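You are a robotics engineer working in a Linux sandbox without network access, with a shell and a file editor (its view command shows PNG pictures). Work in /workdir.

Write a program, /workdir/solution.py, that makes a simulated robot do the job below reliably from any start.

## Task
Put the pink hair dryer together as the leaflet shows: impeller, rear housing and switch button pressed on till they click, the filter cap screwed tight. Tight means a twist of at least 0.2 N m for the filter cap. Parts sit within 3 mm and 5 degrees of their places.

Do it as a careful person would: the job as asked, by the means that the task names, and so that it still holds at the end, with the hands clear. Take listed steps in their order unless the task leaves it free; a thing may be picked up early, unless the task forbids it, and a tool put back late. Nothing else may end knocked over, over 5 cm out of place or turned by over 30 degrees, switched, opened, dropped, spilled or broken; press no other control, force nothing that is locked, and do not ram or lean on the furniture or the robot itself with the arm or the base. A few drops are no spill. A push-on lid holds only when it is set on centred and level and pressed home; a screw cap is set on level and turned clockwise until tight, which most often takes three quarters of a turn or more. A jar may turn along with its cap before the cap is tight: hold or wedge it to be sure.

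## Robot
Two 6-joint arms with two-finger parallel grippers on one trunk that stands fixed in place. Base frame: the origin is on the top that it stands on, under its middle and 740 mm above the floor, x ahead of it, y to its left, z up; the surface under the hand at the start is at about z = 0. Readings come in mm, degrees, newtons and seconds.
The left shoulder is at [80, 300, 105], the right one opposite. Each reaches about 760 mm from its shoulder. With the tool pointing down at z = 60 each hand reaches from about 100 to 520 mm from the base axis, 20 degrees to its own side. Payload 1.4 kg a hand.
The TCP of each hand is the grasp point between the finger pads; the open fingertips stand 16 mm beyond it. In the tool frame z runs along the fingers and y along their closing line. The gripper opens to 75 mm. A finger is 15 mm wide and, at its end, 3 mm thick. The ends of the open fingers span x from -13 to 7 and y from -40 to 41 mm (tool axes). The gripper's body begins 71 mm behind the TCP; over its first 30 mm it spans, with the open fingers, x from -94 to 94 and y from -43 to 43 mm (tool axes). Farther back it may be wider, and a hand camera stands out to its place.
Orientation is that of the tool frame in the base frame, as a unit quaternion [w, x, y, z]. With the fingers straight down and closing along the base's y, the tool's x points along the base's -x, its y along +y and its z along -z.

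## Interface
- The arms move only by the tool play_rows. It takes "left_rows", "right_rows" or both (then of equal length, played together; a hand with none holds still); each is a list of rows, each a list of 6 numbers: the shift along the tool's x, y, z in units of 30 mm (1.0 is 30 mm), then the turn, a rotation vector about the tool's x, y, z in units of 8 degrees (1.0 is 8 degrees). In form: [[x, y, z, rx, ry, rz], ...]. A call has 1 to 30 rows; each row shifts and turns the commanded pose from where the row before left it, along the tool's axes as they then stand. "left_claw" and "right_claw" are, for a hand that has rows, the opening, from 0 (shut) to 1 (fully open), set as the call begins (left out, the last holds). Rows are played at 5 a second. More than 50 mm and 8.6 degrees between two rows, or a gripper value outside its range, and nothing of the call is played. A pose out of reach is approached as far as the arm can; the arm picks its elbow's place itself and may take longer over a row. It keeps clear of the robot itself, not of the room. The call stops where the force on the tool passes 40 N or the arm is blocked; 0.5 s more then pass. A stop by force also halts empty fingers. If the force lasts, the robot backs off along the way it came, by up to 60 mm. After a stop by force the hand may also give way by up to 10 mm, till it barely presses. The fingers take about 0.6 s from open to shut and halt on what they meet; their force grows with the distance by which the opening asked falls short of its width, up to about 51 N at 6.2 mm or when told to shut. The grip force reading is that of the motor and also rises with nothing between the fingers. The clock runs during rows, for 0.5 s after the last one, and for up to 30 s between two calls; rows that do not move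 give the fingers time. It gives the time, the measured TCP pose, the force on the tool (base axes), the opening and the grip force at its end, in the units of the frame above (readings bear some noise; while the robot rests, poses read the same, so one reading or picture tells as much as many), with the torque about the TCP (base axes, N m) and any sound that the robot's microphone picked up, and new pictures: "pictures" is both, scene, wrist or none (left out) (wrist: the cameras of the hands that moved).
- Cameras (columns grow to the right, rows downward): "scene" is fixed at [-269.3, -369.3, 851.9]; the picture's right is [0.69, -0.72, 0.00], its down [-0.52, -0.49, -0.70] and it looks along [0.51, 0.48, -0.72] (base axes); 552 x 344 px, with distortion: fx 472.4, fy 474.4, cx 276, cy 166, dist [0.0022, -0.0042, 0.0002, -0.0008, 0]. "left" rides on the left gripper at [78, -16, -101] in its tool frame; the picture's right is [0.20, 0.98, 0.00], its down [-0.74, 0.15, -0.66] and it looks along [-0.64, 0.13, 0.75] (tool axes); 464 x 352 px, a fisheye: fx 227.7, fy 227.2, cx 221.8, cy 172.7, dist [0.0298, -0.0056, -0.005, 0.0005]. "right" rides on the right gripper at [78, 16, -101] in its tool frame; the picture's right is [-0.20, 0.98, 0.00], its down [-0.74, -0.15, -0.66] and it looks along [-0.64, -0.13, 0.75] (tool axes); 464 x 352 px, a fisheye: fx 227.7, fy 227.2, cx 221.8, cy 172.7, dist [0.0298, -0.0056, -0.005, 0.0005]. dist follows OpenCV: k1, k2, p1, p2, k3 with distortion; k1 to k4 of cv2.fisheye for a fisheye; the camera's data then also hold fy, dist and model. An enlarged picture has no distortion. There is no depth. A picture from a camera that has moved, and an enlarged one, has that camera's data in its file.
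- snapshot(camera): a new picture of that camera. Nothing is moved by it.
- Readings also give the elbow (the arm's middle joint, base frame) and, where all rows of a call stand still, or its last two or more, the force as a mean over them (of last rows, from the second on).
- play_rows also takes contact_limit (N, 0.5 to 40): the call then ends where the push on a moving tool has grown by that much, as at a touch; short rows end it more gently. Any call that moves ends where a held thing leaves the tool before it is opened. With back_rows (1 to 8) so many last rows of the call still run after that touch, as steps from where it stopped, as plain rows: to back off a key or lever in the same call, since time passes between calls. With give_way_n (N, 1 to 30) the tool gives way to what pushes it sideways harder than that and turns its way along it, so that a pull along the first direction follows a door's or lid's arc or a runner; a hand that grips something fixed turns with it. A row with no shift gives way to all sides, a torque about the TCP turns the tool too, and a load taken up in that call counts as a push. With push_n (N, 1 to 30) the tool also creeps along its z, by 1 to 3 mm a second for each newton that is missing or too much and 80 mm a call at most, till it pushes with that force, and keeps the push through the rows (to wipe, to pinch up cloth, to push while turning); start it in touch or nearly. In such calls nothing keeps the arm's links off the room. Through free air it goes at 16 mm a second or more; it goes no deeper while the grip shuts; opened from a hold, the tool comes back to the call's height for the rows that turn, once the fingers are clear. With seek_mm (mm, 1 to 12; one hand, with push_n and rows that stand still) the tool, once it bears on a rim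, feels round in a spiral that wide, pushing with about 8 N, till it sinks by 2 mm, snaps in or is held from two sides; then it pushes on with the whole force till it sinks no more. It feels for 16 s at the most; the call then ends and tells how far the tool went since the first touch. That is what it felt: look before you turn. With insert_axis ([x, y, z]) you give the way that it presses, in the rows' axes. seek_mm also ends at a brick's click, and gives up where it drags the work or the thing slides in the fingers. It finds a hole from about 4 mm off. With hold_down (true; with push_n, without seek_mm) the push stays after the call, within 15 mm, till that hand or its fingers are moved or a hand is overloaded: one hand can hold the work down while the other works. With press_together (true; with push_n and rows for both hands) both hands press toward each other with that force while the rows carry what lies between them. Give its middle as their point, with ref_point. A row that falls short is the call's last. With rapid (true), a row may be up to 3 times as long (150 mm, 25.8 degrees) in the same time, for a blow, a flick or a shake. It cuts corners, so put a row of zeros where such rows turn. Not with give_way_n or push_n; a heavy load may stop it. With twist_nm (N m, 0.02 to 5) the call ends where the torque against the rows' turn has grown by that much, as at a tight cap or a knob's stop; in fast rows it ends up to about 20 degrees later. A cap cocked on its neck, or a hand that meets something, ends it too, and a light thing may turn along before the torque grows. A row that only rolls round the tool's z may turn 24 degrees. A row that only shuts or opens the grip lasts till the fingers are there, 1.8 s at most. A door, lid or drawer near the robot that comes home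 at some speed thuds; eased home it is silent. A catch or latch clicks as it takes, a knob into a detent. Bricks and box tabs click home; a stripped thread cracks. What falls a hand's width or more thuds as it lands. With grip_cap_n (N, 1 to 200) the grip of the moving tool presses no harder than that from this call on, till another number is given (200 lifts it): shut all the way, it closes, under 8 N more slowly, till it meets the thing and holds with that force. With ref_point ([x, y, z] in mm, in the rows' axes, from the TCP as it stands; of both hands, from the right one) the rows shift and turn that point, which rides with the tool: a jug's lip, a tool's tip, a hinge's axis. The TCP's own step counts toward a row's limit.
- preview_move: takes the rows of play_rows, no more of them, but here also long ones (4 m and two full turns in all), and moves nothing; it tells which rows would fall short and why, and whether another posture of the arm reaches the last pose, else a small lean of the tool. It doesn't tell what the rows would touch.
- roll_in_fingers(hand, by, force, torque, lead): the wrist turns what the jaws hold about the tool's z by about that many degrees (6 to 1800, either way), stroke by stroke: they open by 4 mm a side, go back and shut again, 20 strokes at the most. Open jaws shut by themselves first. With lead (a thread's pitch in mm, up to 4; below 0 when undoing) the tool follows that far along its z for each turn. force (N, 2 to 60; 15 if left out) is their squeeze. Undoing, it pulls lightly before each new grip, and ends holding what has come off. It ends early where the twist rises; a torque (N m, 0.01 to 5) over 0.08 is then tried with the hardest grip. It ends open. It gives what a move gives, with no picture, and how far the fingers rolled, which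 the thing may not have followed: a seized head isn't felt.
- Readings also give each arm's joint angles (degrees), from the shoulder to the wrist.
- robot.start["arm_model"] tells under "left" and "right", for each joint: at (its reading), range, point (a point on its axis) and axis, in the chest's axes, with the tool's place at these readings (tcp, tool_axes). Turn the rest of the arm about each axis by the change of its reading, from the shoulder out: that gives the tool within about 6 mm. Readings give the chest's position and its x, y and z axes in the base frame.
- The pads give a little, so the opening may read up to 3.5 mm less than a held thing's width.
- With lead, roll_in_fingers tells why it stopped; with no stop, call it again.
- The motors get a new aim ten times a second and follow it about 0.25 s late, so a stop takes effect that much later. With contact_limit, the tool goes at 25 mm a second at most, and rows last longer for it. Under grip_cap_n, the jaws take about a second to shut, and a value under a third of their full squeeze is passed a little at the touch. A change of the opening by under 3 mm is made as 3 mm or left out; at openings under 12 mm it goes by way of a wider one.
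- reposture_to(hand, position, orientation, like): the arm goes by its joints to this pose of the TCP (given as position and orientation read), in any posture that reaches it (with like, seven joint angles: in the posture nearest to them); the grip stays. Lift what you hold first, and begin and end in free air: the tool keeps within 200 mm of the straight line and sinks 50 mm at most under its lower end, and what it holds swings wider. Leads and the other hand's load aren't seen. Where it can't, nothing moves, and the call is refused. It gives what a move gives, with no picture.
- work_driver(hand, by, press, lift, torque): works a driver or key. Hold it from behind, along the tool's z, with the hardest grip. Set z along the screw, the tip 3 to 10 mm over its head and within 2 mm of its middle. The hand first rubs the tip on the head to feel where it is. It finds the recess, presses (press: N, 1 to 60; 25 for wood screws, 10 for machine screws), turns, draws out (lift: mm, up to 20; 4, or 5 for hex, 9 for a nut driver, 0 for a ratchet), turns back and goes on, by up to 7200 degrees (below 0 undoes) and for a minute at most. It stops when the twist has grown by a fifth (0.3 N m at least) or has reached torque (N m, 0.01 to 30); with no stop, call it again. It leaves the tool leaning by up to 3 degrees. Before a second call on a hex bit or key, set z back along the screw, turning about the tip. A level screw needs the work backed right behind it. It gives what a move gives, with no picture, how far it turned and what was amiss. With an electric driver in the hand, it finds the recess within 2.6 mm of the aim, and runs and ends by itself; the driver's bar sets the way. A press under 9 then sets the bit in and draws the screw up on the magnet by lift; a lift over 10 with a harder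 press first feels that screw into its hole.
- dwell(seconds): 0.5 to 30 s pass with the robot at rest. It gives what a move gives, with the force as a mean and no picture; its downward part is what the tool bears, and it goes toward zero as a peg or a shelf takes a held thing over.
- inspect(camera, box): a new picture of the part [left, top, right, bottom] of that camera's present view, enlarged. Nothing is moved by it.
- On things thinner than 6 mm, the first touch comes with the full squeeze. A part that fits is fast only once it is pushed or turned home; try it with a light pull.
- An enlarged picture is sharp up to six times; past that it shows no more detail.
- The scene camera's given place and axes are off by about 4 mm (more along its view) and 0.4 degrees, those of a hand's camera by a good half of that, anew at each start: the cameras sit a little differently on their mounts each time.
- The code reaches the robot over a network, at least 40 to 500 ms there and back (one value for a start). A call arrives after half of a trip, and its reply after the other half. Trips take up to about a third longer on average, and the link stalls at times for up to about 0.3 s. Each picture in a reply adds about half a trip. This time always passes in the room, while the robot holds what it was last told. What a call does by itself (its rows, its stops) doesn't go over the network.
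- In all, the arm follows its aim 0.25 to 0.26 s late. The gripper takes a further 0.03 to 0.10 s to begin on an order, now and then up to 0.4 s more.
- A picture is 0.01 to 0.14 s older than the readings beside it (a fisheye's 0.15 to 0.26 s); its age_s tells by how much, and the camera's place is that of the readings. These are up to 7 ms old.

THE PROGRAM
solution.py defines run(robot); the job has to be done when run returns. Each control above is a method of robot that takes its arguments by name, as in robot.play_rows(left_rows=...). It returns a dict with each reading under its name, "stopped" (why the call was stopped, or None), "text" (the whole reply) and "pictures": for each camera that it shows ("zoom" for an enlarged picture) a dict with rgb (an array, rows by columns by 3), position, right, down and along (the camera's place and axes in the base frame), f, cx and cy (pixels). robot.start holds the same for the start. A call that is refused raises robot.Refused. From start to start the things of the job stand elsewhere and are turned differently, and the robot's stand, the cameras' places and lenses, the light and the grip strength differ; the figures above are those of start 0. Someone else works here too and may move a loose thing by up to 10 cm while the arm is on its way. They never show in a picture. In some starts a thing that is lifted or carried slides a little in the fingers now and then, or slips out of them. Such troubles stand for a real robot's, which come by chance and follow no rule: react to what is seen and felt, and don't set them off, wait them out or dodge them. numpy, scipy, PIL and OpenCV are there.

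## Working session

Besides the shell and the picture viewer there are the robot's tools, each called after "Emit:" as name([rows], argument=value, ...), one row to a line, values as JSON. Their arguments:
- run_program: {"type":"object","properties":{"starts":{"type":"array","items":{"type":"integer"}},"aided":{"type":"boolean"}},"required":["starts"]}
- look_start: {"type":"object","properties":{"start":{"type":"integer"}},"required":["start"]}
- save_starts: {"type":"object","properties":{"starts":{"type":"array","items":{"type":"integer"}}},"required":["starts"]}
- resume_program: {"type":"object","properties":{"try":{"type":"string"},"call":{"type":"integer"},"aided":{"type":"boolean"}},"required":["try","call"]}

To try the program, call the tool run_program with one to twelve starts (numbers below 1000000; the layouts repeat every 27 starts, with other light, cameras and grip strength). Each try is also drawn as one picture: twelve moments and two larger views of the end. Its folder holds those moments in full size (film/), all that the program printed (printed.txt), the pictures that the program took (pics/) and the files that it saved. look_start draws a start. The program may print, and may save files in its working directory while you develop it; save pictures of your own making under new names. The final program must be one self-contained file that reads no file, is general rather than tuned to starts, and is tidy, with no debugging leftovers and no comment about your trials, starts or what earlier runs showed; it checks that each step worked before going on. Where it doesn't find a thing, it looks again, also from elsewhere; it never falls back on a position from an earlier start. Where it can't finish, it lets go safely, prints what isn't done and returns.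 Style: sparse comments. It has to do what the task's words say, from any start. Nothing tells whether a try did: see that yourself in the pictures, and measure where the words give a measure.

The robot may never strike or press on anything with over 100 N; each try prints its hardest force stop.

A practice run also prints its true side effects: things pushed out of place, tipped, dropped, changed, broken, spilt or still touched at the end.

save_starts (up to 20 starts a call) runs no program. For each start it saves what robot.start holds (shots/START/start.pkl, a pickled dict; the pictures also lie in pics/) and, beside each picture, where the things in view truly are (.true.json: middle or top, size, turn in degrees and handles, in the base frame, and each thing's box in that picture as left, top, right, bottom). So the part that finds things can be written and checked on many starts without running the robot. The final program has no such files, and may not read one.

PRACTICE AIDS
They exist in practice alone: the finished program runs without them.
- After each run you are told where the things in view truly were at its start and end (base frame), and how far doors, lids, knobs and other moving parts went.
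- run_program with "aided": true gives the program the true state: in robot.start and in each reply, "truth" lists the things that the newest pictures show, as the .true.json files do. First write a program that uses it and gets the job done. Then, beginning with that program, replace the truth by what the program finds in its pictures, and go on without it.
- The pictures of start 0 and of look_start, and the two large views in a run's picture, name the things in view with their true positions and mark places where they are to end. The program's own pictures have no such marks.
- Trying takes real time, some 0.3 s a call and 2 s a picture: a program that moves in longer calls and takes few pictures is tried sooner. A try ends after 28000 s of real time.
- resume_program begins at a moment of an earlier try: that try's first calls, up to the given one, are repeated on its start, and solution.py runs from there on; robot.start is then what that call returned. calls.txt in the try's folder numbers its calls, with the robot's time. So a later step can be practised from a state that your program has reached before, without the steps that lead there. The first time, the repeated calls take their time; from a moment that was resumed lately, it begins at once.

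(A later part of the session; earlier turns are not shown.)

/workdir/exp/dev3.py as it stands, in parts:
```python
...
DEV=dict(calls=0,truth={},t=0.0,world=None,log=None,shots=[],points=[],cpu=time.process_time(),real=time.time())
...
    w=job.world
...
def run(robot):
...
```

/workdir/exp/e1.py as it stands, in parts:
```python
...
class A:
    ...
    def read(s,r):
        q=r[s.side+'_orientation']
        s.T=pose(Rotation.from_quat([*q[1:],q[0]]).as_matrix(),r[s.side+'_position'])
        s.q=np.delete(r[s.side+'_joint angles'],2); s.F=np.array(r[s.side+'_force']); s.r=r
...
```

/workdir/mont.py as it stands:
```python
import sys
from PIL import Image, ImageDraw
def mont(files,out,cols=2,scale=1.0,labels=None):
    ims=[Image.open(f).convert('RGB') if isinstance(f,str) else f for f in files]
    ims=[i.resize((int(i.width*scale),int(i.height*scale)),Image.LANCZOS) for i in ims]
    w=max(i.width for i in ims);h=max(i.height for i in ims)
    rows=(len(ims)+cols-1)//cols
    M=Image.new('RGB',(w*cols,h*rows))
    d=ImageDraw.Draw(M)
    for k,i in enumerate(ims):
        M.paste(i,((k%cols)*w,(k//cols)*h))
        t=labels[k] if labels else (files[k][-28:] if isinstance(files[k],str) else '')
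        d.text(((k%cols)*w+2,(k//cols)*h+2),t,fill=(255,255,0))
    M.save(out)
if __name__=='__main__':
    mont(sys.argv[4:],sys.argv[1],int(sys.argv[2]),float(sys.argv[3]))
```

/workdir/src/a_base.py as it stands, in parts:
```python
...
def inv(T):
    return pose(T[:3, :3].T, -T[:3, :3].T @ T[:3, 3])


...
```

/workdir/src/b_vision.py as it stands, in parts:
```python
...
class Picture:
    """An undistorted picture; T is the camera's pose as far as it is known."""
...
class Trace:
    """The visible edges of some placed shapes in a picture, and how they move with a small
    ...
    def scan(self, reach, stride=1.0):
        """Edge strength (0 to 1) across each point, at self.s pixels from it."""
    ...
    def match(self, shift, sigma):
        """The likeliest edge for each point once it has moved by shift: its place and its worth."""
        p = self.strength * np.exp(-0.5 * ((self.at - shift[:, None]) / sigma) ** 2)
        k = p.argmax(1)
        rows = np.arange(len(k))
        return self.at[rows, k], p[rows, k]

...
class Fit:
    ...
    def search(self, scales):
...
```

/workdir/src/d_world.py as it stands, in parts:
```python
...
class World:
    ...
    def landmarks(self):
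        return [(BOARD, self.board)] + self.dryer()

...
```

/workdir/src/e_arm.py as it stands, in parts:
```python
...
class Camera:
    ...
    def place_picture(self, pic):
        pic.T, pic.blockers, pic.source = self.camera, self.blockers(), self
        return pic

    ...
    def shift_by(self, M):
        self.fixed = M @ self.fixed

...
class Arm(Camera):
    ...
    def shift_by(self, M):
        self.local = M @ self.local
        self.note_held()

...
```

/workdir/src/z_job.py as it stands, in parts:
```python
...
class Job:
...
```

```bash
    return copy.deepcopy(dict(board=w.board,body=w.body,parts=[{k:getattr(p,k) for k in('T','state','last_seen')} for p in w.parts],scene=dict(fixed=sc.fixed,tan=sc.tan,tan_count=sc.tan_count),
        arms=[dict({k:getattr(a,k) for k in ARM_KEYS if full or k!='P'},held=a.held and a.held.name) for a in w.arms]))
def restore_state(job,s):
    w=job.world
    if s['board'] is not None: w.set_board(s['board']); w.body=s['body']
    for p,d in zip(w.parts,s['parts']): p.__dict__.update(d)
    job.search.scene.__dict__.update(s['scene'])
    for a,d in zip(w.arms,s['arms']): a.__dict__.update(d); a.held=a.held and w.part(a.held)
    if s['board'] is not None: job.hands=Hands(w,job.search)
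def checkpoint(job):
    DEV['points'].append((DEV['calls'],snapshot_state(True))); note('-- checkpoint t=%d cpu=%d real=%d'%(DEV['t'],time.process_time()-DEV['cpu'],time.time()-DEV['real']))
def true_in_world(t):
    b=DEV['truth'].get('dryer board')
    return apply(DEV['world'].board@inv(pose(rot_z(b['yaw']),vec(*b['centre'][:2],0))),vec(*t['centre']))
def versus(part):
    t=DEV['truth'].get(part.name)
    if not t or part.T is None: return '?'
    return 'tilt %.0f/%s err %s%s'%(part.tilt,t['tilt'],fmt(part.middle-true_in_world(t)),'' if t['call']>=DEV['calls']-1 else ' old')
def at_home(part):
    t,b=DEV['truth'].get(part.name),DEV['truth'].get('dryer body'); w=DEV['world']
    s='AT %s %s'%(fmt(part.T[:3,3]-w.home(part,0)[:3,3]),fmt(np.degrees(part.T[:2,2])))
    if t and t['call']>=DEV['calls']-1: s+=' TRUE %s t%s body t%s'%(fmt((true_in_world(t)-UP*part.height/2-w.home(part,0)[:3,3]).round()).replace('.00',''),t['tilt'],b['tilt'])
    return s
def cap_turn():
    t=DEV['truth']
    return 'filter cap' in t and 'cap yaw %s housing %s'%(t['filter cap']['yaw'],t['rear housing']['yaw'])
def show(g,T):
    G=g.tool(T); return '%s h%s lean%d world%.0f az%.0f open%d cost%.1f'%(g.arm.side,g.grip.height,g.lean,angle(G[:3,2],-UP),(math.degrees(math.atan2(-G[0,1],G[1,1]))-g.arm.azimuth(G[:3,3])+180)%360-180,g.opening,g.cost)
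class Proxy:
    def __init__(s,r): s.r=r; s.start=r.start; s.Refused=r.Refused; s.see(r.start)
    def see(s,reply):
        DEV['t']=reply.get('time_s',DEV['t'])
        if reply.get('pictures'):
            for t in reply.get('truth') or []: DEV['truth'][t['name']]=dict(centre=t['centre'],yaw=t['yaw'],tilt=t.get('tilt'),call=DEV['calls']) if 'centre' in t else None
        if reply.get('stopped') or reply.get('heard'): note('  !!',reply.get('stopped'),reply.get('heard'))
    def __getattr__(s,name):
        def call(**kw):
            reply=getattr(s.r,name)(**kw); DEV['calls']+=1; s.see(reply); return reply
        return call
real_run=run
RESUME=None
def run(robot):
    DEV['log']=open('log.txt','w')
    init=Job.__init__
    def new_init(job,r):
        init(job,r); DEV['world']=job.world; DEV['scene']=job.search.scene
        if RESUME:
            restore_state(job,RESUME[1]); job.search.survey=lambda:None
    Job.__init__=new_init
    proxy=Proxy(robot)
    if RESUME:
        DEV['calls']=RESUME[0]; st=dict(robot.start); st['pictures']={}
        for c in('left','right','scene'):
            r=proxy.snapshot(camera=c); st['pictures'][c]=r['pictures'][c]; st.update({k:v for k,v in r.items() if k!='pictures'})
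        proxy.start=st
    try: real_run(proxy)
    except BaseException: note(traceback.format_exc()); raise
    finally:
        note('END t=%d cpu=%d real=%d'%(DEV['t'],time.process_time()-DEV['cpu'],time.time()-DEV['real']))
        st={k:v for k,v in proxy.start.items() if k!='truth'}
        pickle.dump(dict(shots=DEV['shots'],points=DEV['points'],start=st),open('shots.pkl','wb'))
E
cat > build.sh <<'E'
#!/bin/bash
# build.sh final -> the real program;  build.sh [extra.py ...] -> with the development harness
cd /workdir
if [ "$1" = final ]; then cat src/*.py | grep -v '#dbg$' > solution.py; else cat src/*.py exp/dev3.py "$@" > solution.py; fi
python -m py_compile solution.py && wc -l solution.py; python -m pyflakes solution.py 2>/dev/null | head
E
./build.sh; python -c "import pyflakes" ; head -5 runs/013_start12/calls.txt
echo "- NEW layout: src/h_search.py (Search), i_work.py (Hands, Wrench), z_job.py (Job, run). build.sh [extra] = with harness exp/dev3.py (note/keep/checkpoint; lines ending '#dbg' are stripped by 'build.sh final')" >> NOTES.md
```

```text
2178 solution.py
1 3.0 s play_rows
2 3.4 s inspect
3 6.3 s play_rows
4 6.8 s inspect
5 11.8 s play_rowsTraceback (most recent call last):
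  File "<string>", line 1, in <module>
    import pyflakes
ModuleNotFoundError: No module named 'pyflakes'
```

Emit:
run_program(starts=[12,9], aided=true)

```text
start 12: the program ran to its end; ended at 2533 s after 1863 calls; force stops 0; side effects: none; picture: runs/016_start12/film.png
truly, at the start (base frame, mm): mica liner middle [356.0, 66.0, 44.0], turned -142.0 degrees; heater core middle [147.0, -27.0, 43.0], turned 57.0 degrees; dryer motor middle [170.0, 40.0, 37.0], turned 142.0 degrees; lint filter middle [590.0, -173.0, 22.0], turned -29.0 degrees; dryer impeller middle [259.0, 11.0, 25.0], turned -165.0 degrees; rear housing middle [501.0, -84.0, 52.0], turned -39.0 degrees; filter cap middle [494.0, -233.0, 24.0], turned 63.0 degrees; switch button middle [236.0, -61.0, 22.0], turned -71.0 degrees; dryer body middle [388.0, -140.0, 55.0], turned -39.0 degrees; dryer board middle [384.0, -118.0, 30.0], turned -39.0 degrees; dryer leaflet middle [551.0, 88.0, 133.0], turned -39.0 degrees
truly, at the end (base frame, mm): mica liner middle [343.0, -105.0, 56.0], turned -149.0 degrees; lint filter middle [344.0, -104.0, 160.0], turned 19.0 degrees; dryer impeller middle [344.0, -103.0, 133.0], turned 169.0 degrees; rear housing middle [343.0, -105.0, 124.0], turned -33.0 degrees; filter cap middle [343.0, -105.0, 161.0], turned -29.0 degrees; switch button middle [410.0, -158.0, 82.0], turned -78.0 degrees; dryer body middle [388.0, -141.0, 55.0], turned -39.0 degrees; dryer board middle [384.0, -118.0, 30.0], turned -39.0 degrees
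The hair dryer is put together.

start 9: the program ran to its end; ended at 1380 s after 974 calls; force stops 0; side effects: none; picture: runs/016_start9/film.png
truly, at the start (base frame, mm): mica liner middle [323.0, -168.0, 44.0], turned -70.0 degrees; heater core middle [150.0, -11.0, 43.0], turned 49.0 degrees; dryer motor middle [237.0, -20.0, 37.0], turned -124.0 degrees; lint filter middle [670.0, -205.0, 22.0], turned 33.0 degrees; dryer impeller middle [399.0, -223.0, 25.0], turned 54.0 degrees; rear housing middle [476.0, -40.0, 52.0], turned 77.0 degrees; filter cap middle [629.0, -127.0, 24.0], turned -28.0 degrees; switch button middle [310.0, -75.0, 22.0], turned 110.0 degrees; dryer body middle [426.0, -121.0, 55.0], turned -41.0 degrees; dryer board middle [423.0, -98.0, 30.0], turned -41.0 degrees; dryer leaflet middle [595.0, 102.0, 133.0], turned -41.0 degrees
truly, at the end (base frame, mm): dryer motor middle [383.0, -83.0, 109.0], turned -155.0 degrees; lint filter middle [384.0, -84.0, 159.0], turned 49.0 degrees; rear housing middle [383.0, -83.0, 124.0], turned 49.0 degrees; filter cap middle [383.0, -83.0, 161.0], turned -40.0 degrees; switch button middle [448.0, -139.0, 82.0], turned 165.0 degrees; dryer body middle [427.0, -121.0, 55.0], turned -41.0 degrees; dryer board middle [423.0, -98.0, 30.0], turned -41.0 degrees
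The hair dryer is put together.
```

```bash
cd /workdir; cp -r src old/src_016; for s in 12 9; do echo == $s; grep -nE "TROUBLE|FETCH|PUT IN|TIGHTEN|END|!!" runs/016_start$s/log.txt | cut -c1-150; done; head -42 runs/016_start9/log.txt | cut -c1-150
```

```text
== 12
29:c40 p29 FETCH mica liner (0.12 right h54 lean25 world25 az-5 open75 cost0.1) False
33:c43 p31 FETCH mica liner (0.15 right h54 lean25 world25 az-7 open75 cost0.2) False
42:c59 p36 PUT IN mica liner right h54 lean24 world24 az0 open71 cost0.0
79:c98 p51 FETCH heater core (0.06 right h54 lean25 world25 az2 open40 cost0.0) False
88:c111 p56 PUT IN heater core right h54 lean24 world24 az0 open28 cost0.0
117:c137 p69 FETCH dryer motor (0.09 right h27 lean25 world25 az3 open48 cost0.1) False
126:c149 p74 PUT IN dryer motor right h27 lean24 world24 az0 open44 cost0.1
158:c186 p89 FETCH dryer impeller (0.08 right h22 lean25 world25 az2 open42 cost0.1) False
167:c197 p94 PUT IN dryer impeller right h22 lean26 world26 az0 open38 cost0.1
195:c232 p105   !! None snap
204:c237 p107 FETCH rear housing (0.50 right h73 lean25 world25 az4 open75 cost0.1) False
213:c253 p112 PUT IN rear housing right h73 lean25 world25 az0 open72 cost0.5
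237:c277 p123   !! None snap
246:c282 p125 FETCH lint filter (0.50 right h17 lean25 world26 az-29 open66 cost0.8) False
255:c298 p130 PUT IN lint filter right h17 lean27 world27 az0 open62 cost0.0
418:c500 p217 TROUBLE the lint filter does not go in
420:c502 p217 PUT IN lint filter right h17 lean32 world32 az0 open62 cost0.0
555:c636 p290 TROUBLE the lint filter does not go in
557:c638 p290 PUT IN lint filter right h17 lean38 world38 az0 open62 cost0.0
692:c771 p363 TROUBLE the lint filter does not go in
694:c773 p363 PUT IN lint filter right h17 lean44 world44 az0 open62 cost0.1
845:c974 p444 TROUBLE the lint filter does not go in
847:c976 p444 PUT IN lint filter right h17 lean37 world37 az0 open62 cost0.0
1006:c1175 p529 TROUBLE the lint filter does not go in
1008:c1177 p529 PUT IN lint filter right h17 lean41 world41 az0 open62 cost0.0
1151:c1346 p606 TROUBLE the lint filter does not go in
1153:c1348 p606 PUT IN lint filter right h17 lean38 world38 az0 open62 cost0.0
1311:c1542 p689 FETCH filter cap (1.07 right h14 lean25 world25 az-70 open75 cost1.7) False
1320:c1553 p694 PUT IN filter cap right h14 lean25 world25 az0 open75 cost0.1
1338:c1573 p703 TIGHTEN left h100 lean80 world80 az-41 open75 cost2.6 right h14 lean35 world35 az41 open75 cost1.4
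1425:c1825 p729 FETCH switch button (2.37 right h13 lean25 world25 az6 open42 cost0.2) False
1434:c1836 p734 PUT IN switch button right h13 lean25 world25 az30 open38 cost2.3
1455:c1856 p743   !! None snap
1464:c1863 p746 END t=2531 cpu=128 real=6067
== 9
30:c41 p30 FETCH mica liner (0.09 right h54 lean25 world25 az5 open75 cost0.1) False
39:c53 p35 PUT IN mica liner right h54 lean24 world24 az0 open71 cost0.0
76:c91 p50 FETCH heater core (0.08 right h54 lean25 world25 az3 open40 cost0.1) False
85:c102 p55 PUT IN heater core right h54 lean23 world23 az0 open28 cost0.0
114:c127 p68 FETCH dryer motor (0.07 right h27 lean25 world25 az3 open48 cost0.1) False
123:c138 p73 PUT IN dryer motor right h27 lean24 world24 az0 open44 cost0.0
147:c161 p84 FETCH dryer impeller (0.07 right h22 lean25 world25 az3 open42 cost0.1) False
156:c172 p89 PUT IN dryer impeller right h22 lean27 world27 az0 open38 cost0.0
186:c208 p102   !! None snap
195:c213 p104 FETCH rear housing (1.59 right h73 lean35 world35 az29 open75 cost0.9) False
204:c225 p109 PUT IN rear housing right h73 lean35 world35 az0 open72 cost0.0
238:c264 p124   !! None snap
247:c269 p126 FETCH lint filter None None
248:c269 p126 TROUBLE no hand can take the lint filter where it lies
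258:c283 p137 FETCH lint filter None None
259:c283 p137 TROUBLE no hand can take the lint filter where it lies
268:c295 p147 FETCH lint filter (1.75 right h17 lean40 world41 az7 open66 cost0.4) False
275:c309 p151 TROUBLE out of the right arm's reach
277:c310 p151 PUT IN lint filter right h17 lean41 world41 az0 open62 cost0.0
308:c346 p166 FETCH filter cap (2.21 right h14 lean40 world40 az29 open75 cost1.1) False
317:c362 p171 PUT IN filter cap right h14 lean40 world40 az0 open75 cost0.0
335:c388 p180 TIGHTEN left h100 lean80 world80 az-41 open75 cost2.6 right h14 lean35 world35 az41 open75 cost1.6
398:c562 p200 FETCH switch button (4.62 right h13 lean40 world40 az-42 open42 cost2.8) False
407:c574 p205 PUT IN switch button right h13 lean40 world40 az41 open38 cost1.5
408:c575 p205   !! stopped in row 6 (right hand): the held thing left the tool; the commanded pose is now the measured one None
409:c575 p205 TROUBLE the right arm stopped: stopped in row 6 (right hand): the held thing left the tool; the commanded pose is now the measured one
417:c585 p212 FETCH switch button (5.85 right h13 lean40 world40 az-74 open42 cost4.8) False
426:c598 p217 PUT IN switch button right h13 lean40 world40 az41 open38 cost1.5
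479:c668 p240   !! stopped in row 5 (right hand): the arm was blocked; the commanded pose is now the measured one None
481:c668 p240 TROUBLE the switch button did not click
483:c670 p240 PUT IN switch button right h13 lean42 world42 az41 open38 cost1.5
535:c740 p263   !! stopped in row 5 (right hand): the arm was blocked; the commanded pose is now the measured one None
537:c740 p263 TROUBLE the switch button did not click
539:c742 p263 PUT IN switch button right h13 lean43 world43 az31 open38 cost1.5
690:c921 p344 TROUBLE the switch button does not go in
692:c923 p344 PUT IN switch button right h13 lean48 world48 az31 open38 cost1.3
731:c967 p363   !! None snap
740:c974 p366 END t=1379 cpu=156 real=3652
c6 p3    fingers left 0.95 [-3.11 -0.39 2.21 0.05 0.01 -0.00]
c8 p4    sight left 0.82 48.93 0.61 [-2.07 -6.43 2.75 -0.86 0.37 -0.34]
c10 p5    sight left 0.61 150.40 1.69 [-0.84 0.44 0.16 0.67 -0.02 -0.12]
c12 p6    sight left 0.55 145.27 1.69 [1.02 1.13 -0.37 0.49 -0.09 0.29]
c14 p7    sight left 0.54 143.60 2.55 [0.02 1.45 -0.79 0.53 -0.38 -0.13]
c15 p8    fingers right 0.93 [2.57 -2.59 -1.71 -0.19 0.00 0.20]
c17 p9    sight right 0.61 178.81 3.28 [1.87 -3.02 16.4 -0.08 -5.73 2.53]
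c19 p10    sight right 0.55 181.80 2.58 [-0.69 4.40 -2.01 -0.03 0.17 0.11]
c21 p11    sight right 0.56 177.85 2.48 [-3.27 1.03 -0.43 -0.14 0.36 -0.37]
c23 p12    sight right 0.54 184.34 9.79 [4.74 1.29 -0.45 0.18 -0.24 -0.71]
c25 p14   examine rear housing False [462.9 -39.9 48.2] 0.86 (scene left) 1.04
c25 p14  found rear housing 1.04 tilt 0/0 err [0.88 -0.48 -0.69]
c27 p16   examine mica liner False [323.9 -171.0 41.0] 0.80 (left scene) 1.05
c27 p16  found mica liner 1.05 tilt 0/0 err [2.35 -2.27 0.35]
c29 p18   examine filter cap False [636.9 -136.6 23.0] 0.76 (scene right) 0.96
c29 p18  found filter cap 0.96 tilt 1/0 err [0.26 -0.86 -0.71]
c30 p19   examine heater core False [149.5 -21.1 39.7] 0.55 (left) 1.08
c30 p19  found heater core 1.08 tilt 0/0 err [1.35 -0.87 0.20]
c31 p20   examine dryer motor False [231.4 -25.5 34.7] 0.60 (left) 1.03
c31 p20  found dryer motor 1.03 tilt 1/0 err [1.87 -1.41 0.67]
c33 p22   examine lint filter False [671.0 -212.1 21.2] 0.83 (scene right) 0.83
c35 p24   examine lint filter False [703.0 -213.2 7.20] 0.63 (scene right) 0.85
c37 p26   examine lint filter False [705.6 -248.4 7.20] 0.17 (scene right) 0.85
c37 p26  found lint filter 0.85 tilt 2/0 err [7.35 -3.37 -7.95]
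c39 p28   examine dryer impeller False [392.2 -229.6 23.9] 0.82 (scene left) 1.12
c39 p28  found dryer impeller 1.12 tilt 0/0 err [-1.92 1.67 0.07]
c41 p30   examine switch button False [309.9 -79.8 21.2] 0.71 (left scene) 1.05
c41 p30  found switch button 1.05 tilt 0/0 err [3.26 -2.50 -0.06]
c41 p30 -- checkpoint t=30 cpu=9 real=54
c41 p30 FETCH mica liner (0.09 right h54 lean25 world25 az5 open75 cost0.1) False
c43 p31    sight right 0.59 147.65 2.00 [-2.32 -0.70 -1.32 -0.03 -0.08 0.36]
c44 p32    look 1.03 (0.70 0.84 0.76) [-1.41 4.64 -1.26 0.33 -0.00 0.03] tilt 0/0 err [2.35 -2.27 0.35]
c46 p33    look 0.97 (0.66 0.84 0.89) [0.04 1.53 1.21 0.29 -0.22 0.08] tilt 0/0 err [0.93 2.37 -0.91]
c48 p34    look 0.87 (0.59 0.84 0.88) [-0.22 0.51 0.84 0.41 -0.32 0.09] tilt 0/0 err [0.97 3.89 0.30]
c50 p34    arrive 2 [0.30 0.30 0.22] 0.14
c51 p34   closed 49.90 23.70 [-0.15 -0.23 1.10] [2.48 0.26 0.72] tilt 0/0 err [0.75 4.40 1.14] old
c53 p35    held 0.81 (0.55 0.86 0.81) [1.17 -0.10 -0.26 0.48 -0.19 -0.12] tilt 1/1 err [0.03 3.74 0.01]
c53 p35 -- checkpoint t=66 cpu=10 real=80
c53 p35 PUT IN mica liner right h54 lean24 world24 az0 open71 cost0.0
c55 p36    sight right 0.70 172.70 7.02 [1.94 -2.34 -5.57 -0.73 0.44 -0.41]
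c56 p37    focus right 0.67 266.00 [0.09 0.27 0.05 -0.06 0.09 0.09]
c57 p38    focus left 0.73 208.36 [0.88 0.79 1.55 0.03 0.08 0.22]
```

```bash
cd /workdir; grep checkpoint runs/016_start9/log.txt | cut -c1-60 | awk '{printf "%s %s %s %s | ", $1,$2,$5,$7}'; echo; sed -n 42,203p runs/016_start9/log.txt | grep -vE "look |checkpoint|press " | cut -c1-170 | sed 's/^c[0-9]* //'
```

```text
c41 p30 t=30 real=54 | c53 p35 t=66 real=80 | c89 p48 t=114 real=184 | c91 p50 t=114 real=186 | c102 p55 t=133 real=213 | c125 p66 t=166 real=271 | c127 p68 t=166 real=274 | c138 p73 t=184 real=299 | c159 p82 t=211 real=352 | c161 p84 t=211 real=355 | c172 p89 t=229 real=385 | c211 p102 t=283 real=531 | c213 p104 t=283 real=533 | c225 p109 t=302 real=564 | c267 p124 t=362 real=748 | c269 p126 t=362 real=750 | c271 p126 t=397 real=825 | c283 p137 t=400 real=841 | c285 p137 t=441 real=918 | c295 p147 t=441 real=929 | c310 p151 t=475 real=968 | c344 p164 t=519 real=1038 | c346 p166 t=519 real=1040 | c362 p171 t=544 real=1092 | c388 p180 t=585 real=1191 | c562 p200 t=889 real=2377 | c574 p205 t=910 real=2408 | c577 p205 t=917 real=2416 | c585 p212 t=921 real=2426 | c598 p217 t=946 real=2461 | c670 p240 t=1041 real=2771 | c742 p263 t=1128 real=3059 | c923 p344 t=1317 real=3509 | c970 p363 t=1373 real=3644 | 
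p38    focus left 0.73 208.36 [0.88 0.79 1.55 0.03 0.08 0.22]
p38   gauge 0.53 287.83 [-0.89 -0.61 1.26 0.10 0.00 -0.01] [-1.70 -2.80 -2.00] AT [-0.87 -4.66 98.1] [0.65 0.62] TRUE [-1 -5 97.0] t1 body t0
p39    focus right 0.61 253.68 [-0.13 0.23 -0.44 0.08 0.04 0.07]
p40    focus left 0.74 182.32 [0.07 -0.27 -0.20 -0.10 -0.08 0.03]
p40   gauge 0.51 298.07 [-0.06 -0.04 -0.25 -0.23 0.10 0.03] [2.70 1.40 1.70] AT [-0.99 0.34 81.4] [0.73 0.72] TRUE [-1 0 81.0] t1 body t0
p40    arrive 5 [-0.30 -0.08 -1.79] 0.37
p41    focus right 0.60 247.84 [0.30 1.16 0.44 -0.02 -0.09 -0.22]
p42    focus left 0.74 202.08 [-0.15 0.17 0.08 -0.01 -0.03 0.01]
p42   gauge 0.58 321.05 [0.25 0.19 -0.48 -0.02 0.43 0.00] [1.20 1.80 0.00] AT [-0.75 -1.06 81.8] [0.72 0.25] TRUE [-1 -1 81.0] t1 body t0
p42    arrive 5 [-0.16 0.16 -0.52] 0.13
p43    focus right 0.64 259.38 [-0.11 -1.01 -0.14 -0.17 0.03 0.00]
p44    focus left 0.73 197.92 [-0.13 0.15 0.13 -0.01 0.00 0.05]
p44   gauge 0.55 316.55 [-0.06 -0.10 0.51 -0.01 -0.40 -0.00] [2.90 1.90 -0.10] AT [0.27 1.08 84.6] [-0.40 -0.03] TRUE [-1 1 84.0] t1 body t0
p44    arrive 5 [1.07 0.78 1.65] 0.33
p45    focus right 0.63 264.08 [-0.36 1.46 1.29 0.24 -0.05 -0.02]
p46    focus left 0.73 200.27 [-0.06 0.05 0.07 0.00 -0.00 0.02]
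p46   gauge 0.55 305.44 [-0.00 0.16 -0.06 -0.05 -0.00 0.01] [1.10 0.40 1.30] AT [1.42 -0.60 84.8] [-0.21 0.07] TRUE [0 -1 84.0] t0 body t0
p46   peck [3.47 2.01 1.37] AT [0.40 -0.76 73.3] [-0.03 0.05] TRUE [0 -1 84.0] t0 body t0
p47    focus right 0.59 259.95 [-0.22 -0.68 -1.01 0.10 0.01 0.06]
p48    focus left 0.74 208.00 [-0.01 -0.17 0.12 -0.08 -0.01 0.07]
p48   gauge 0.56 265.53 [-0.21 -0.08 -0.46 -0.05 0.43 0.00] [3.47 2.01 1.37] AT [0.03 -0.23 73.9] [0.39 0.20] TRUE [0 -1 74.0] t0 body t0
p48   deep [3.27 1.86 0.72] AT [-0.40 -0.27 40.7] [0.35 0.17] TRUE [0 -1 74.0] t0 body t0
p49    focus right 0.64 373.95 [0.06 0.26 0.07 0.61 -0.54 0.41]
p50    focus left 0.62 361.56 [0.42 -1.81 -0.97 0.28 -0.21 -0.01]
p50    check 12 0.80 128.38 [0.29 -0.43 0.09 -0.66 -0.53 0.00]
p50    check 18 0.80 128.35 [0.24 -0.37 -5.88 -0.60 -0.50 -0.01]
p50    check 24 0.44 227.74 [0.48 -0.57 -2.36 -0.53 -0.53 0.00]
p50    check 30 0.44 229.42 [0.46 -0.57 -8.35 -0.54 -0.52 -0.00]
p50    check 36 0.27 256.63 [-1.21 0.11 -10.8 0.54 0.98 0.23]
p50    check 42 0.11 282.86 [0.73 -0.41 3.37 -0.75 -0.70 -0.03]
p50    check 48 0.11 294.01 [0.58 -0.27 3.95 -0.39 -0.84 0.02]
p50   checked AT [0.00 0.00 12.0] [0.00 0.00] TRUE [-1 -1 12.0] t0 body t0
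p50 FETCH heater core (0.08 right h54 lean25 world25 az3 open40 cost0.1) False
p51    sight right 0.70 99.46 0.87 [-0.81 0.66 -0.78 0.01 0.08 0.27]
p54    arrive 1 [0.83 -0.26 -0.27] 0.16
p54   closed 14.90 29.30 [-0.57 0.27 1.31] [-0.00 -0.60 0.43] tilt 0/0 err [2.87 1.56 1.86] old
p55    held 0.87 (0.57 0.71 0.70) [-0.04 -0.33 0.69 1.96 -0.08 0.24] tilt 0/0 err [1.72 1.12 1.56]
p55 PUT IN heater core right h54 lean23 world23 az0 open28 cost0.0
p56    sight right 0.64 200.03 2.00 [0.50 -0.51 -1.18 -0.46 0.15 -0.30]
p57    focus right 0.61 327.59 [-0.19 -0.16 -0.33 0.41 -0.43 0.12]
p58    focus left 0.66 307.01 [-0.10 0.41 0.44 0.00 0.06 0.08]
p58   gauge 0.60 159.30 [-0.00 -0.22 -0.18 -0.22 1.20 -0.34] [-2.50 -1.90 -2.80] AT [-1.91 -2.32 103.1] [1.94 1.17] TRUE [-2 -3 102.0] t2 body t0
p59    focus right 0.60 305.50 [-0.57 0.47 -0.97 0.15 0.23 0.13]
p60    focus left 0.66 258.29 [-0.47 0.49 0.38 -0.11 -0.04 0.28]
p60   gauge 0.62 184.37 [-0.08 0.07 0.15 -0.27 -0.37 -0.16] [3.20 0.70 1.70] AT [0.93 -0.22 84.7] [-0.28 0.45] TRUE [0 -1 84.0] t1 body t0
p61    focus right 0.61 312.17 [-0.15 -0.10 0.13 0.02 0.04 0.07]
p62    focus left 0.64 256.15 [-0.09 -0.02 0.05 -0.02 -0.04 0.04]
p62   gauge 0.61 179.49 [-0.15 -0.06 0.22 -0.09 -0.25 0.13] [3.00 2.70 0.60] AT [-0.65 0.74 73.5] [0.00 0.23] TRUE [-2 0 74.0] t0 body t0
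p62    arrive 5 [0.37 0.10 -0.58] 0.05
p63    focus right 0.60 312.43 [0.43 0.15 0.24 -0.03 -0.03 -0.07]
p64    focus left 0.64 255.07 [-0.06 0.07 0.07 -0.03 -0.03 -0.00]
p64   gauge 0.60 178.72 [-0.01 0.06 -0.05 -0.15 -0.04 -0.05] [1.00 0.80 -1.40] AT [-0.04 -0.13 73.6] [-0.01 0.16] TRUE [-1 -1 74.0] t0 body t0
p64   peck [2.59 2.10 0.98] AT [-0.19 1.27 62.7] [0.15 -0.18] TRUE [-1 -1 74.0] t0 body t0
p65    focus right 0.63 297.55 [-0.18 0.26 -0.16 -0.13 0.36 -0.13]
p66    focus left 0.64 265.05 [0.03 -0.01 -0.03 0.04 0.01 0.05]
p66   gauge 0.61 164.55 [0.34 0.11 -0.30 -0.25 0.18 -0.19] [2.59 2.10 0.98] AT [0.25 0.93 62.5] [-0.03 -0.05] TRUE [-1 0 62.0] t1 body t0
p66   deep [-0.02 0.32 0.93] AT [0.18 0.80 26.6] [-0.12 -0.17] TRUE [-1 0 62.0] t1 body t0
p67    focus right 0.63 492.07 [0.24 1.94 1.26 0.29 -0.61 0.51]
p68    focus left 0.63 448.98 [0.38 -0.32 -0.33 0.11 -0.05 -0.39]
p68    check 12 0.78 82.85 [-1.09 0.46 0.49 -0.44 0.21 0.46]
p68    check 18 0.78 82.85 [-1.15 0.47 -5.46 -0.42 0.25 0.45]
p68    check 24 0.22 124.10 [-1.37 -0.75 -0.40 -0.28 0.28 4.00]
p68    check 30 0.19 157.76 [-1.52 -0.26 2.80 0.25 0.71 1.69]
p68   checked AT [0.00 0.00 12.0] [-0.00 -0.00] TRUE [-2 0 12.0] t0 body t0
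p68 FETCH dryer motor (0.07 right h27 lean25 world25 az3 open48 cost0.1) False
p69    sight right 0.56 164.92 1.66 [-0.27 -0.47 0.35 -0.32 -0.26 0.16]
p72    arrive 1 [0.34 0.29 -0.50] 0.12
p72   closed 22.80 39.20 [0.59 -0.26 1.50] [-0.03 -0.40 1.47] tilt 0/0 err [0.34 3.66 3.11] old
p73    held 0.76 (0.59 0.52 0.73) [1.38 0.06 -0.04 1.05 -0.35 0.00] tilt 0/0 err [0.02 3.19 2.48]
p73 PUT IN dryer motor right h27 lean24 world24 az0 open44 cost0.0
p74    sight right 0.65 206.47 0.96 [0.92 -1.32 -0.41 -0.12 0.00 -0.07]
p75    focus right 0.56 324.27 [0.28 -0.14 -0.23 0.20 0.10 0.36]
p76    focus left 0.69 299.10 [0.03 0.08 0.14 -0.10 0.25 0.23]
p76   gauge 0.56 356.08 [-1.52 -0.89 0.93 0.10 1.08 -0.02] [-2.60 -2.00 -3.00] AT [-3.01 -3.37 103.1] [0.98 0.30] TRUE [-4 -5 101.0] t1 body t0
p77    focus right 0.61 249.04 [-1.22 0.79 -0.66 -0.08 0.18 0.01]
p78    focus left 0.67 233.22 [-0.18 0.21 0.12 0.03 0.12 0.07]
p78   gauge 0.58 391.08 [0.06 0.05 -0.04 -0.14 0.04 0.00] [3.60 1.50 1.00] AT [0.75 -1.56 84.4] [0.29 0.15] TRUE [0 -3 83.0] t0 body t0
p78    arrive 5 [0.13 0.42 -0.95] 0.21
p79    focus right 0.62 252.26 [-0.19 0.46 -0.01 0.14 0.07 -0.10]
p80    focus left 0.68 218.87 [-0.20 0.19 0.24 -0.08 -0.15 0.03]
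p80   gauge 0.57 392.32 [-0.04 -0.01 -0.06 -0.03 0.14 -0.00] [3.20 1.50 1.20] AT [0.23 -0.08 83.5] [0.21 0.17] TRUE [-1 -1 82.0] t0 body t0
p80   peck [2.87 1.60 0.52] AT [-0.01 -0.09 75.0] [0.23 0.17] TRUE [-1 -1 82.0] t0 body t0
p81    focus right 0.62 246.33 [0.15 0.30 0.05 -0.08 -0.02 0.22]
p82    focus left 0.63 236.13 [0.02 -0.07 -0.02 0.01 -0.08 -0.08]
p82   gauge 0.62 325.45 [0.09 0.13 -0.18 -0.19 0.04 -0.00] [2.87 1.60 0.52] AT [-0.11 -0.30 74.8] [0.30 0.27] TRUE [-1 -1 73.0] t0 body t0
p82   deep [3.16 1.83 1.62] AT [0.03 -0.27 73.7] [-0.35 -0.12] TRUE [-1 -1 73.0] t0 body t0
p83    focus right 0.58 304.67 [0.44 0.08 1.04 0.24 -0.24 -0.13]
p84    focus left 0.64 255.46 [0.00 0.03 0.02 0.01 -0.03 -0.18]
p84    check 72 0.63 414.39 [-0.20 -0.32 1.45 -0.21 0.18 0.02]
p84    check 78 0.63 414.39 [-0.20 -0.32 -4.54 -0.21 0.18 0.02]
p84   checked AT [0.00 0.00 72.0] [-0.00 -0.00] TRUE [-1 -2 72.0] t0 body t0
p84 FETCH dryer impeller (0.07 right h22 lean25 world25 az3 open42 cost0.1) False
p85    sight right 0.58 219.50 6.37 [0.14 -1.44 3.17 0.28 -0.42 0.17]
p88    arrive 1 [0.20 -0.23 -0.07] 0.29
p88   closed 16.30 50.40 [-0.75 -0.70 0.93] [-1.37 -0.06 0.52] tilt 0/0 err [-0.66 3.65 2.04] old
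p89    held 0.82 (0.41 0.85 0.67) [-0.66 -0.28 0.04 0.77 1.87 0.07] tilt 0/0 err [-0.55 2.79 1.71]
p89 PUT IN dryer impeller right h22 lean27 world27 az0 open38 cost0.0
p90    sight right 0.64 259.75 1.57 [1.19 0.79 -0.88 -0.11 -0.10 -0.15]
p91    focus right 0.50 437.62 [0.51 0.05 0.42 0.13 0.03 -0.02]
p92    focus left 0.43 380.83 [-0.52 0.49 0.46 0.02 0.07 0.02]
p92   gauge 0.43 155.03 [1.90 0.52 -1.32 -0.07 -1.00 -3.38] [2.80 1.40 1.70] AT [2.30 2.62 133.9] [-0.82 0.47] TRUE [2 1 134.0] t2 body t0
p93    focus right 0.45 407.85 [1.30 -0.07 0.47 0.09 0.01 -0.24]
p94    focus left 0.45 387.95 [0.13 -0.16 -0.14 0.02 0.00 0.03]
p94   gauge 0.46 155.99 [-0.14 -0.16 0.16 -0.08 0.33 -0.54] [2.80 2.50 1.10] AT [-1.73 0.97 121.4] [0.24 0.08] TRUE [-2 -1 122.0] t2 body t0
p94    arrive 5 [0.50 0.50 1.60] 0.23
p95    focus right 0.47 413.43 [-0.99 0.56 0.07 -0.01 -0.04 -0.14]
p96    focus left 0.46 400.23 [0.10 -0.13 -0.06 0.01 -0.01 0.00]
p96   gauge 0.45 156.61 [0.17 0.08 -0.15 -0.03 0.04 -0.30] [1.00 0.20 1.30] AT [1.64 0.01 121.9] [-0.09 -0.13] TRUE [1 -2 122.0] t2 body t0
p96    arrive 5 [0.36 0.46 0.39] 0.07
p97    focus right 0.46 407.15 [-1.23 -0.56 -0.42 -0.03 0.05 -0.09]
p98    focus left 0.45 394.65 [-0.04 0.05 0.06 -0.02 -0.01 0.01]
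p98   gauge 0.46 157.29 [0.05 -0.01 0.03 -0.06 -0.08 -0.10] [0.00 0.30 -1.00] AT [1.68 0.99 121.3] [-0.20 0.02] TRUE [1 -1 122.0] t2 body t0
p98    arrive 1 [-0.06 0.14 -0.18] 0.07
p99    focus right 0.46 404.82 [0.17 0.32 0.35 0.06 -0.03 -0.09]
p100    focus left 0.44 386.80 [0.04 -0.03 -0.02 -0.01 0.00 -0.01]
p100   gauge 0.47 157.24 [-0.12 -0.05 0.04 -0.02 0.08 -0.08] [3.20 2.00 0.50] AT [-0.38 -0.24 120.0] [0.11 0.12] TRUE [-1 -2 121.0] t2 body t0
p100   peck [2.92 1.99 1.78] AT [-0.18 -0.22 111.4] [0.07 0.09] TRUE [-1 -2 121.0] t2 body t0
p101    focus right 0.41 375.35 [0.02 -0.19 -0.09 -0.06 0.25 0.11]
p102    focus left 0.46 374.12 [0.13 -0.07 -0.07 -0.03 0.04 0.01]
p102   gauge 0.44 158.19 [-0.04 0.08 0.10 0.01 -0.49 0.33] [2.92 1.99 1.78] AT [-0.01 -0.13 111.5] [-0.43 0.08] TRUE [0 -2 112.0] t2 body t0
p102   !! None snap
p103    focus right 0.46 396.78 [0.74 -0.88 0.21 -0.11 0.06 0.32]
p104    focus left 0.46 366.74 [0.16 -0.13 -0.10 -0.03 0.01 -0.03]
p104    check 108 0.39 217.96 [-0.61 -0.14 0.70 0.61 0.47 -1.31]
p104    check 114 0.39 219.03 [-0.64 -0.14 -5.25 0.65 0.47 -1.19]
p104   checked AT [0.00 0.00 108.0] [-0.00 -0.00] TRUE [-1 -2 108.0] t0 body t0
p104 FETCH rear housing (1.59 right h73 lean35 world35 az29 open75 cost0.9) False
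p105    sight right 0.55 344.56 0.49 [0.73 -0.88 0.00 -0.15 -0.10 -0.00]
p108    arrive 2 [0.12 -0.58 0.80] 0.08
p108   closed 50.60 49.80 [-3.71 -2.16 -0.02] [-1.08 -0.93 -0.35] tilt 0/0 err [0.92 4.20 -0.21] old
p109    held 0.95 (0.63 0.95 0.82) [1.28 1.19 0.46 0.07 0.37 -0.01] tilt 0/0 err [0.81 3.58 0.88]
```

```bash
cd /workdir
cat > lib.py <<'E'
import glob,pickle,json,time,sys,os
for f in sorted(glob.glob('/workdir/src/*.py'))+['/workdir/exp/dev3.py']: exec(compile(open(f).read(),f,'exec'))
from PIL import Image
from mont import mont
def load(run): return pickle.load(open(glob.glob(f"/workdir/runs/{run}shots.pkl" if run.endswith("/") else f"/workdir/runs/{run}*/shots.pkl")[0],"rb"))
def draw(pic,placed,k=1,im=None,col=None,gain=1.0):
    im=cv2.resize(np.clip(pic.rgb*gain,0,255).astype(np.uint8),None,fx=k,fy=k,interpolation=cv2.INTER_CUBIC) if im is None else im
    if not placed: return im
    t=Trace(pic,placed,np.zeros(3),6)
    if len(t.w)<2: return im
    t.scan(4); at,w=t.match(np.zeros(len(t.w)),1.2)
    for u,a in zip(t.uv,w):
        cv2.circle(im,tuple(int(x) for x in np.rint(((u+0.5)*k-0.5)*8)),8,col or ((0,255,0) if a>0.4 else (255,0,0)),-1,cv2.LINE_AA,3)
    return im
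def sheet(ims,cols,scale=1.0,labels=None,out='view/a.png'):
    mont([Image.fromarray(i) for i in ims],'/workdir/'+out,cols,scale,labels or ['']*len(ims))
def truth(start):
    return {t['name']:t for t in json.load(open(f'/workdir/shots/{start}/pics/000_scene.true.json'))['things']}
class Run:
    """a recorded try: r.pic(i) restores the state at picture i"""
    def __init__(s,n,start):
        d=load('%03d_start%d/'%(n,start)); s.S=d['shots']; s.points=d['points']; s.d=d
        class R: pass
        r=R(); r.start=d['start']; s.job=Job(r); s.w=s.job.world
    def state(s,st):
        import copy
        restore_state(s.job,copy.deepcopy(st)); DEV['world']=s.w
    def pic(s,i,fitted=True):
        d=s.S[i]; s.state(d['state']); T=d['T' if fitted else 'T0']; DEV['truth']=d['truth']; DEV['calls']=d['call']
        p=Picture(dict(rgb=cv2.imdecode(np.frombuffer(d['jpg'],np.uint8),1)[...,::-1],f=d['f'],cx=d['c'][0],cy=d['c'][1],position=T[:3,3],right=T[:3,0],down=T[:3,1],along=T[:3,2]))
        cam=[c for c in s.job.search.cameras if c.name==d['cam']][0]; cam.shift_by(T@inv(cam.camera)); p.tag='%d %s %s'%(i,d['cam'],d['tag'][-30:])
        return cam.place_picture(p)
    def show(s,idx,cols=4,scale=0.7,overlay=True,gain=1.0):
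        ims,labels=[],[]
        for i in idx:
            p=s.pic(i); w=s.w
            ims.append(draw(p,(w.landmarks()+[(q.shape,q.T) for q in w.parts if q.T is not None and q.state!='home']) if overlay and w.board is not None else [],gain=gain)); labels.append(p.tag)
        sheet(ims,cols,scale,labels)
E
cat > v.py <<'E'
# v.py RUN START i,j,k [cols] [scale] [overlay]
from lib import *
a=sys.argv[1:]+[None]*4
Run(int(a[0]),int(a[1])).show(eval('list(np.r_[%s])'%a[2]),int(a[3] or 4),float(a[4] or 0.7),a[5]!='0',float(a[6] or 1))
E
sed -n 250,300p runs/016_start12/log.txt | grep -vE "look |checkpoint|press |focus" | cut -c1-170 | sed 's/^c[0-9]* //'; python v.py 16 12 130,134:141 4 0.7
```

```text
p129    arrive 5 [1.22 0.67 3.34] 0.18
p129   closed 41.10 6.20 [3.79 1.30 0.81] [-0.87 0.60 -0.81] tilt 0/0 err [-0.31 0.15 -0.28] old
p130    held 0.82 (0.64 0.97 0.79) [1.50 -0.42 0.13 0.22 1.65 0.02] tilt 1/1 err [0.31 0.70 -0.69]
p130 PUT IN lint filter right h17 lean27 world27 az0 open62 cost0.0
p131    sight right 0.70 207.33 0.17 [-0.12 -0.21 -0.16 -0.07 -0.07 0.07]
p133   gauge 0.57 194.24 [0.06 0.26 -0.29 -0.33 -0.63 -0.02] [2.30 1.10 2.00] AT [-0.25 -1.67 165.2] [-0.57 0.63] TRUE [-0 -1 164.0] t1 body t0
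p135   gauge 0.55 193.33 [-0.07 -0.08 0.13 -0.35 -0.35 -0.02] [1.30 2.50 2.50] AT [-0.25 0.41 149.3] [-0.32 0.56] TRUE [-0 1 148.0] t1 body t0
p135    arrive 4 [-0.23 -0.03 0.82] 0.14
p137   gauge 0.54 192.91 [0.03 0.06 -0.08 0.08 0.07 -0.02] [-1.00 -0.50 -2.20] AT [-0.56 -0.25 150.9] [0.32 -0.09] TRUE [-1 0 150.0] t2 body t0
p137   peck [1.23 0.50 3.90] AT [-0.55 0.43 146.0] [-0.29 -0.52] TRUE [-1 0 150.0] t2 body t0
p139   gauge 0.57 137.67 [-0.17 -0.39 -0.60 1.55 -0.20 -0.08] [1.23 0.50 3.90] AT [-0.49 0.01 145.8] [-0.64 -2.11] TRUE [-0 0 145.0] t2 body t0
p141   gauge 0.61 143.32 [-0.09 -0.11 -0.02 0.81 -0.87 -0.01] [-1.60 -2.10 -2.90] AT [-0.44 -0.09 146.3] [0.21 -0.29] TRUE [-0 0 146.0] t1 body t0
p141    arrive 5 [1.77 0.65 -0.37] 0.33
p143   gauge 0.59 193.23 [-0.04 -0.09 0.12 0.43 0.06 -0.00] [2.00 0.40 2.40] AT [1.86 1.09 150.0] [-0.20 -0.68] TRUE [2 1 149.0] t0 body t0
p143    arrive 5 [-0.16 -0.27 -0.55] 0.16
p145   gauge 0.58 192.93 [-0.13 0.01 0.01 -0.11 0.02 -0.02] [0.20 0.00 -1.00] AT [-0.03 -0.84 149.4] [0.23 0.32] TRUE [-0 -1 149.0] t1 body t0
p145    arrive 5 [0.00 -0.28 -0.98] 0.26
p147   gauge 0.57 193.63 [0.11 0.00 -0.05 0.04 0.03 -0.02] [-0.90 -1.10 -1.90] AT [-0.44 -0.25 150.2] [0.09 -0.16] TRUE [-0 0 150.0] t1 body t0
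p147   peck [2.08 0.78 3.84] AT [-0.96 -0.43 145.8] [-0.34 -0.47] TRUE [-0 0 150.0] t1 body t0
p149   gauge 0.64 135.75 [0.01 0.13 0.05 -0.85 0.72 0.00] [2.08 0.78 3.84] AT [-0.86 -0.58 146.1] [0.28 0.32] TRUE [-1 0 146.0] t1 body t0
p151   gauge 0.57 192.19 [0.09 0.02 -0.01 0.11 0.14 -0.02] [-1.50 0.50 -2.20] AT [0.04 0.05 150.3] [0.24 0.08] TRUE [-0 0 150.0] t1 body t0
p151    arrive 0 [0.04 0.05 -0.20] 0.25
p153   gauge 0.57 194.62 [0.06 -0.06 -0.07 0.04 0.07 -0.02] [-1.50 0.50 -2.20] AT [0.01 0.02 150.3] [0.33 0.06] TRUE [-0 0 150.0] t1 body t0
p153   peck [1.66 0.57 4.35] AT [-0.55 0.03 145.8] [-0.25 -0.35] TRUE [-0 0 150.0] t1 body t0
p155   gauge 0.64 138.12 [-0.02 0.07 0.03 -0.61 0.45 0.00] [1.66 0.57 4.35] AT [-0.74 -0.56 145.9] [0.16 0.22] TRUE [-1 0 145.0] t1 body t0
```

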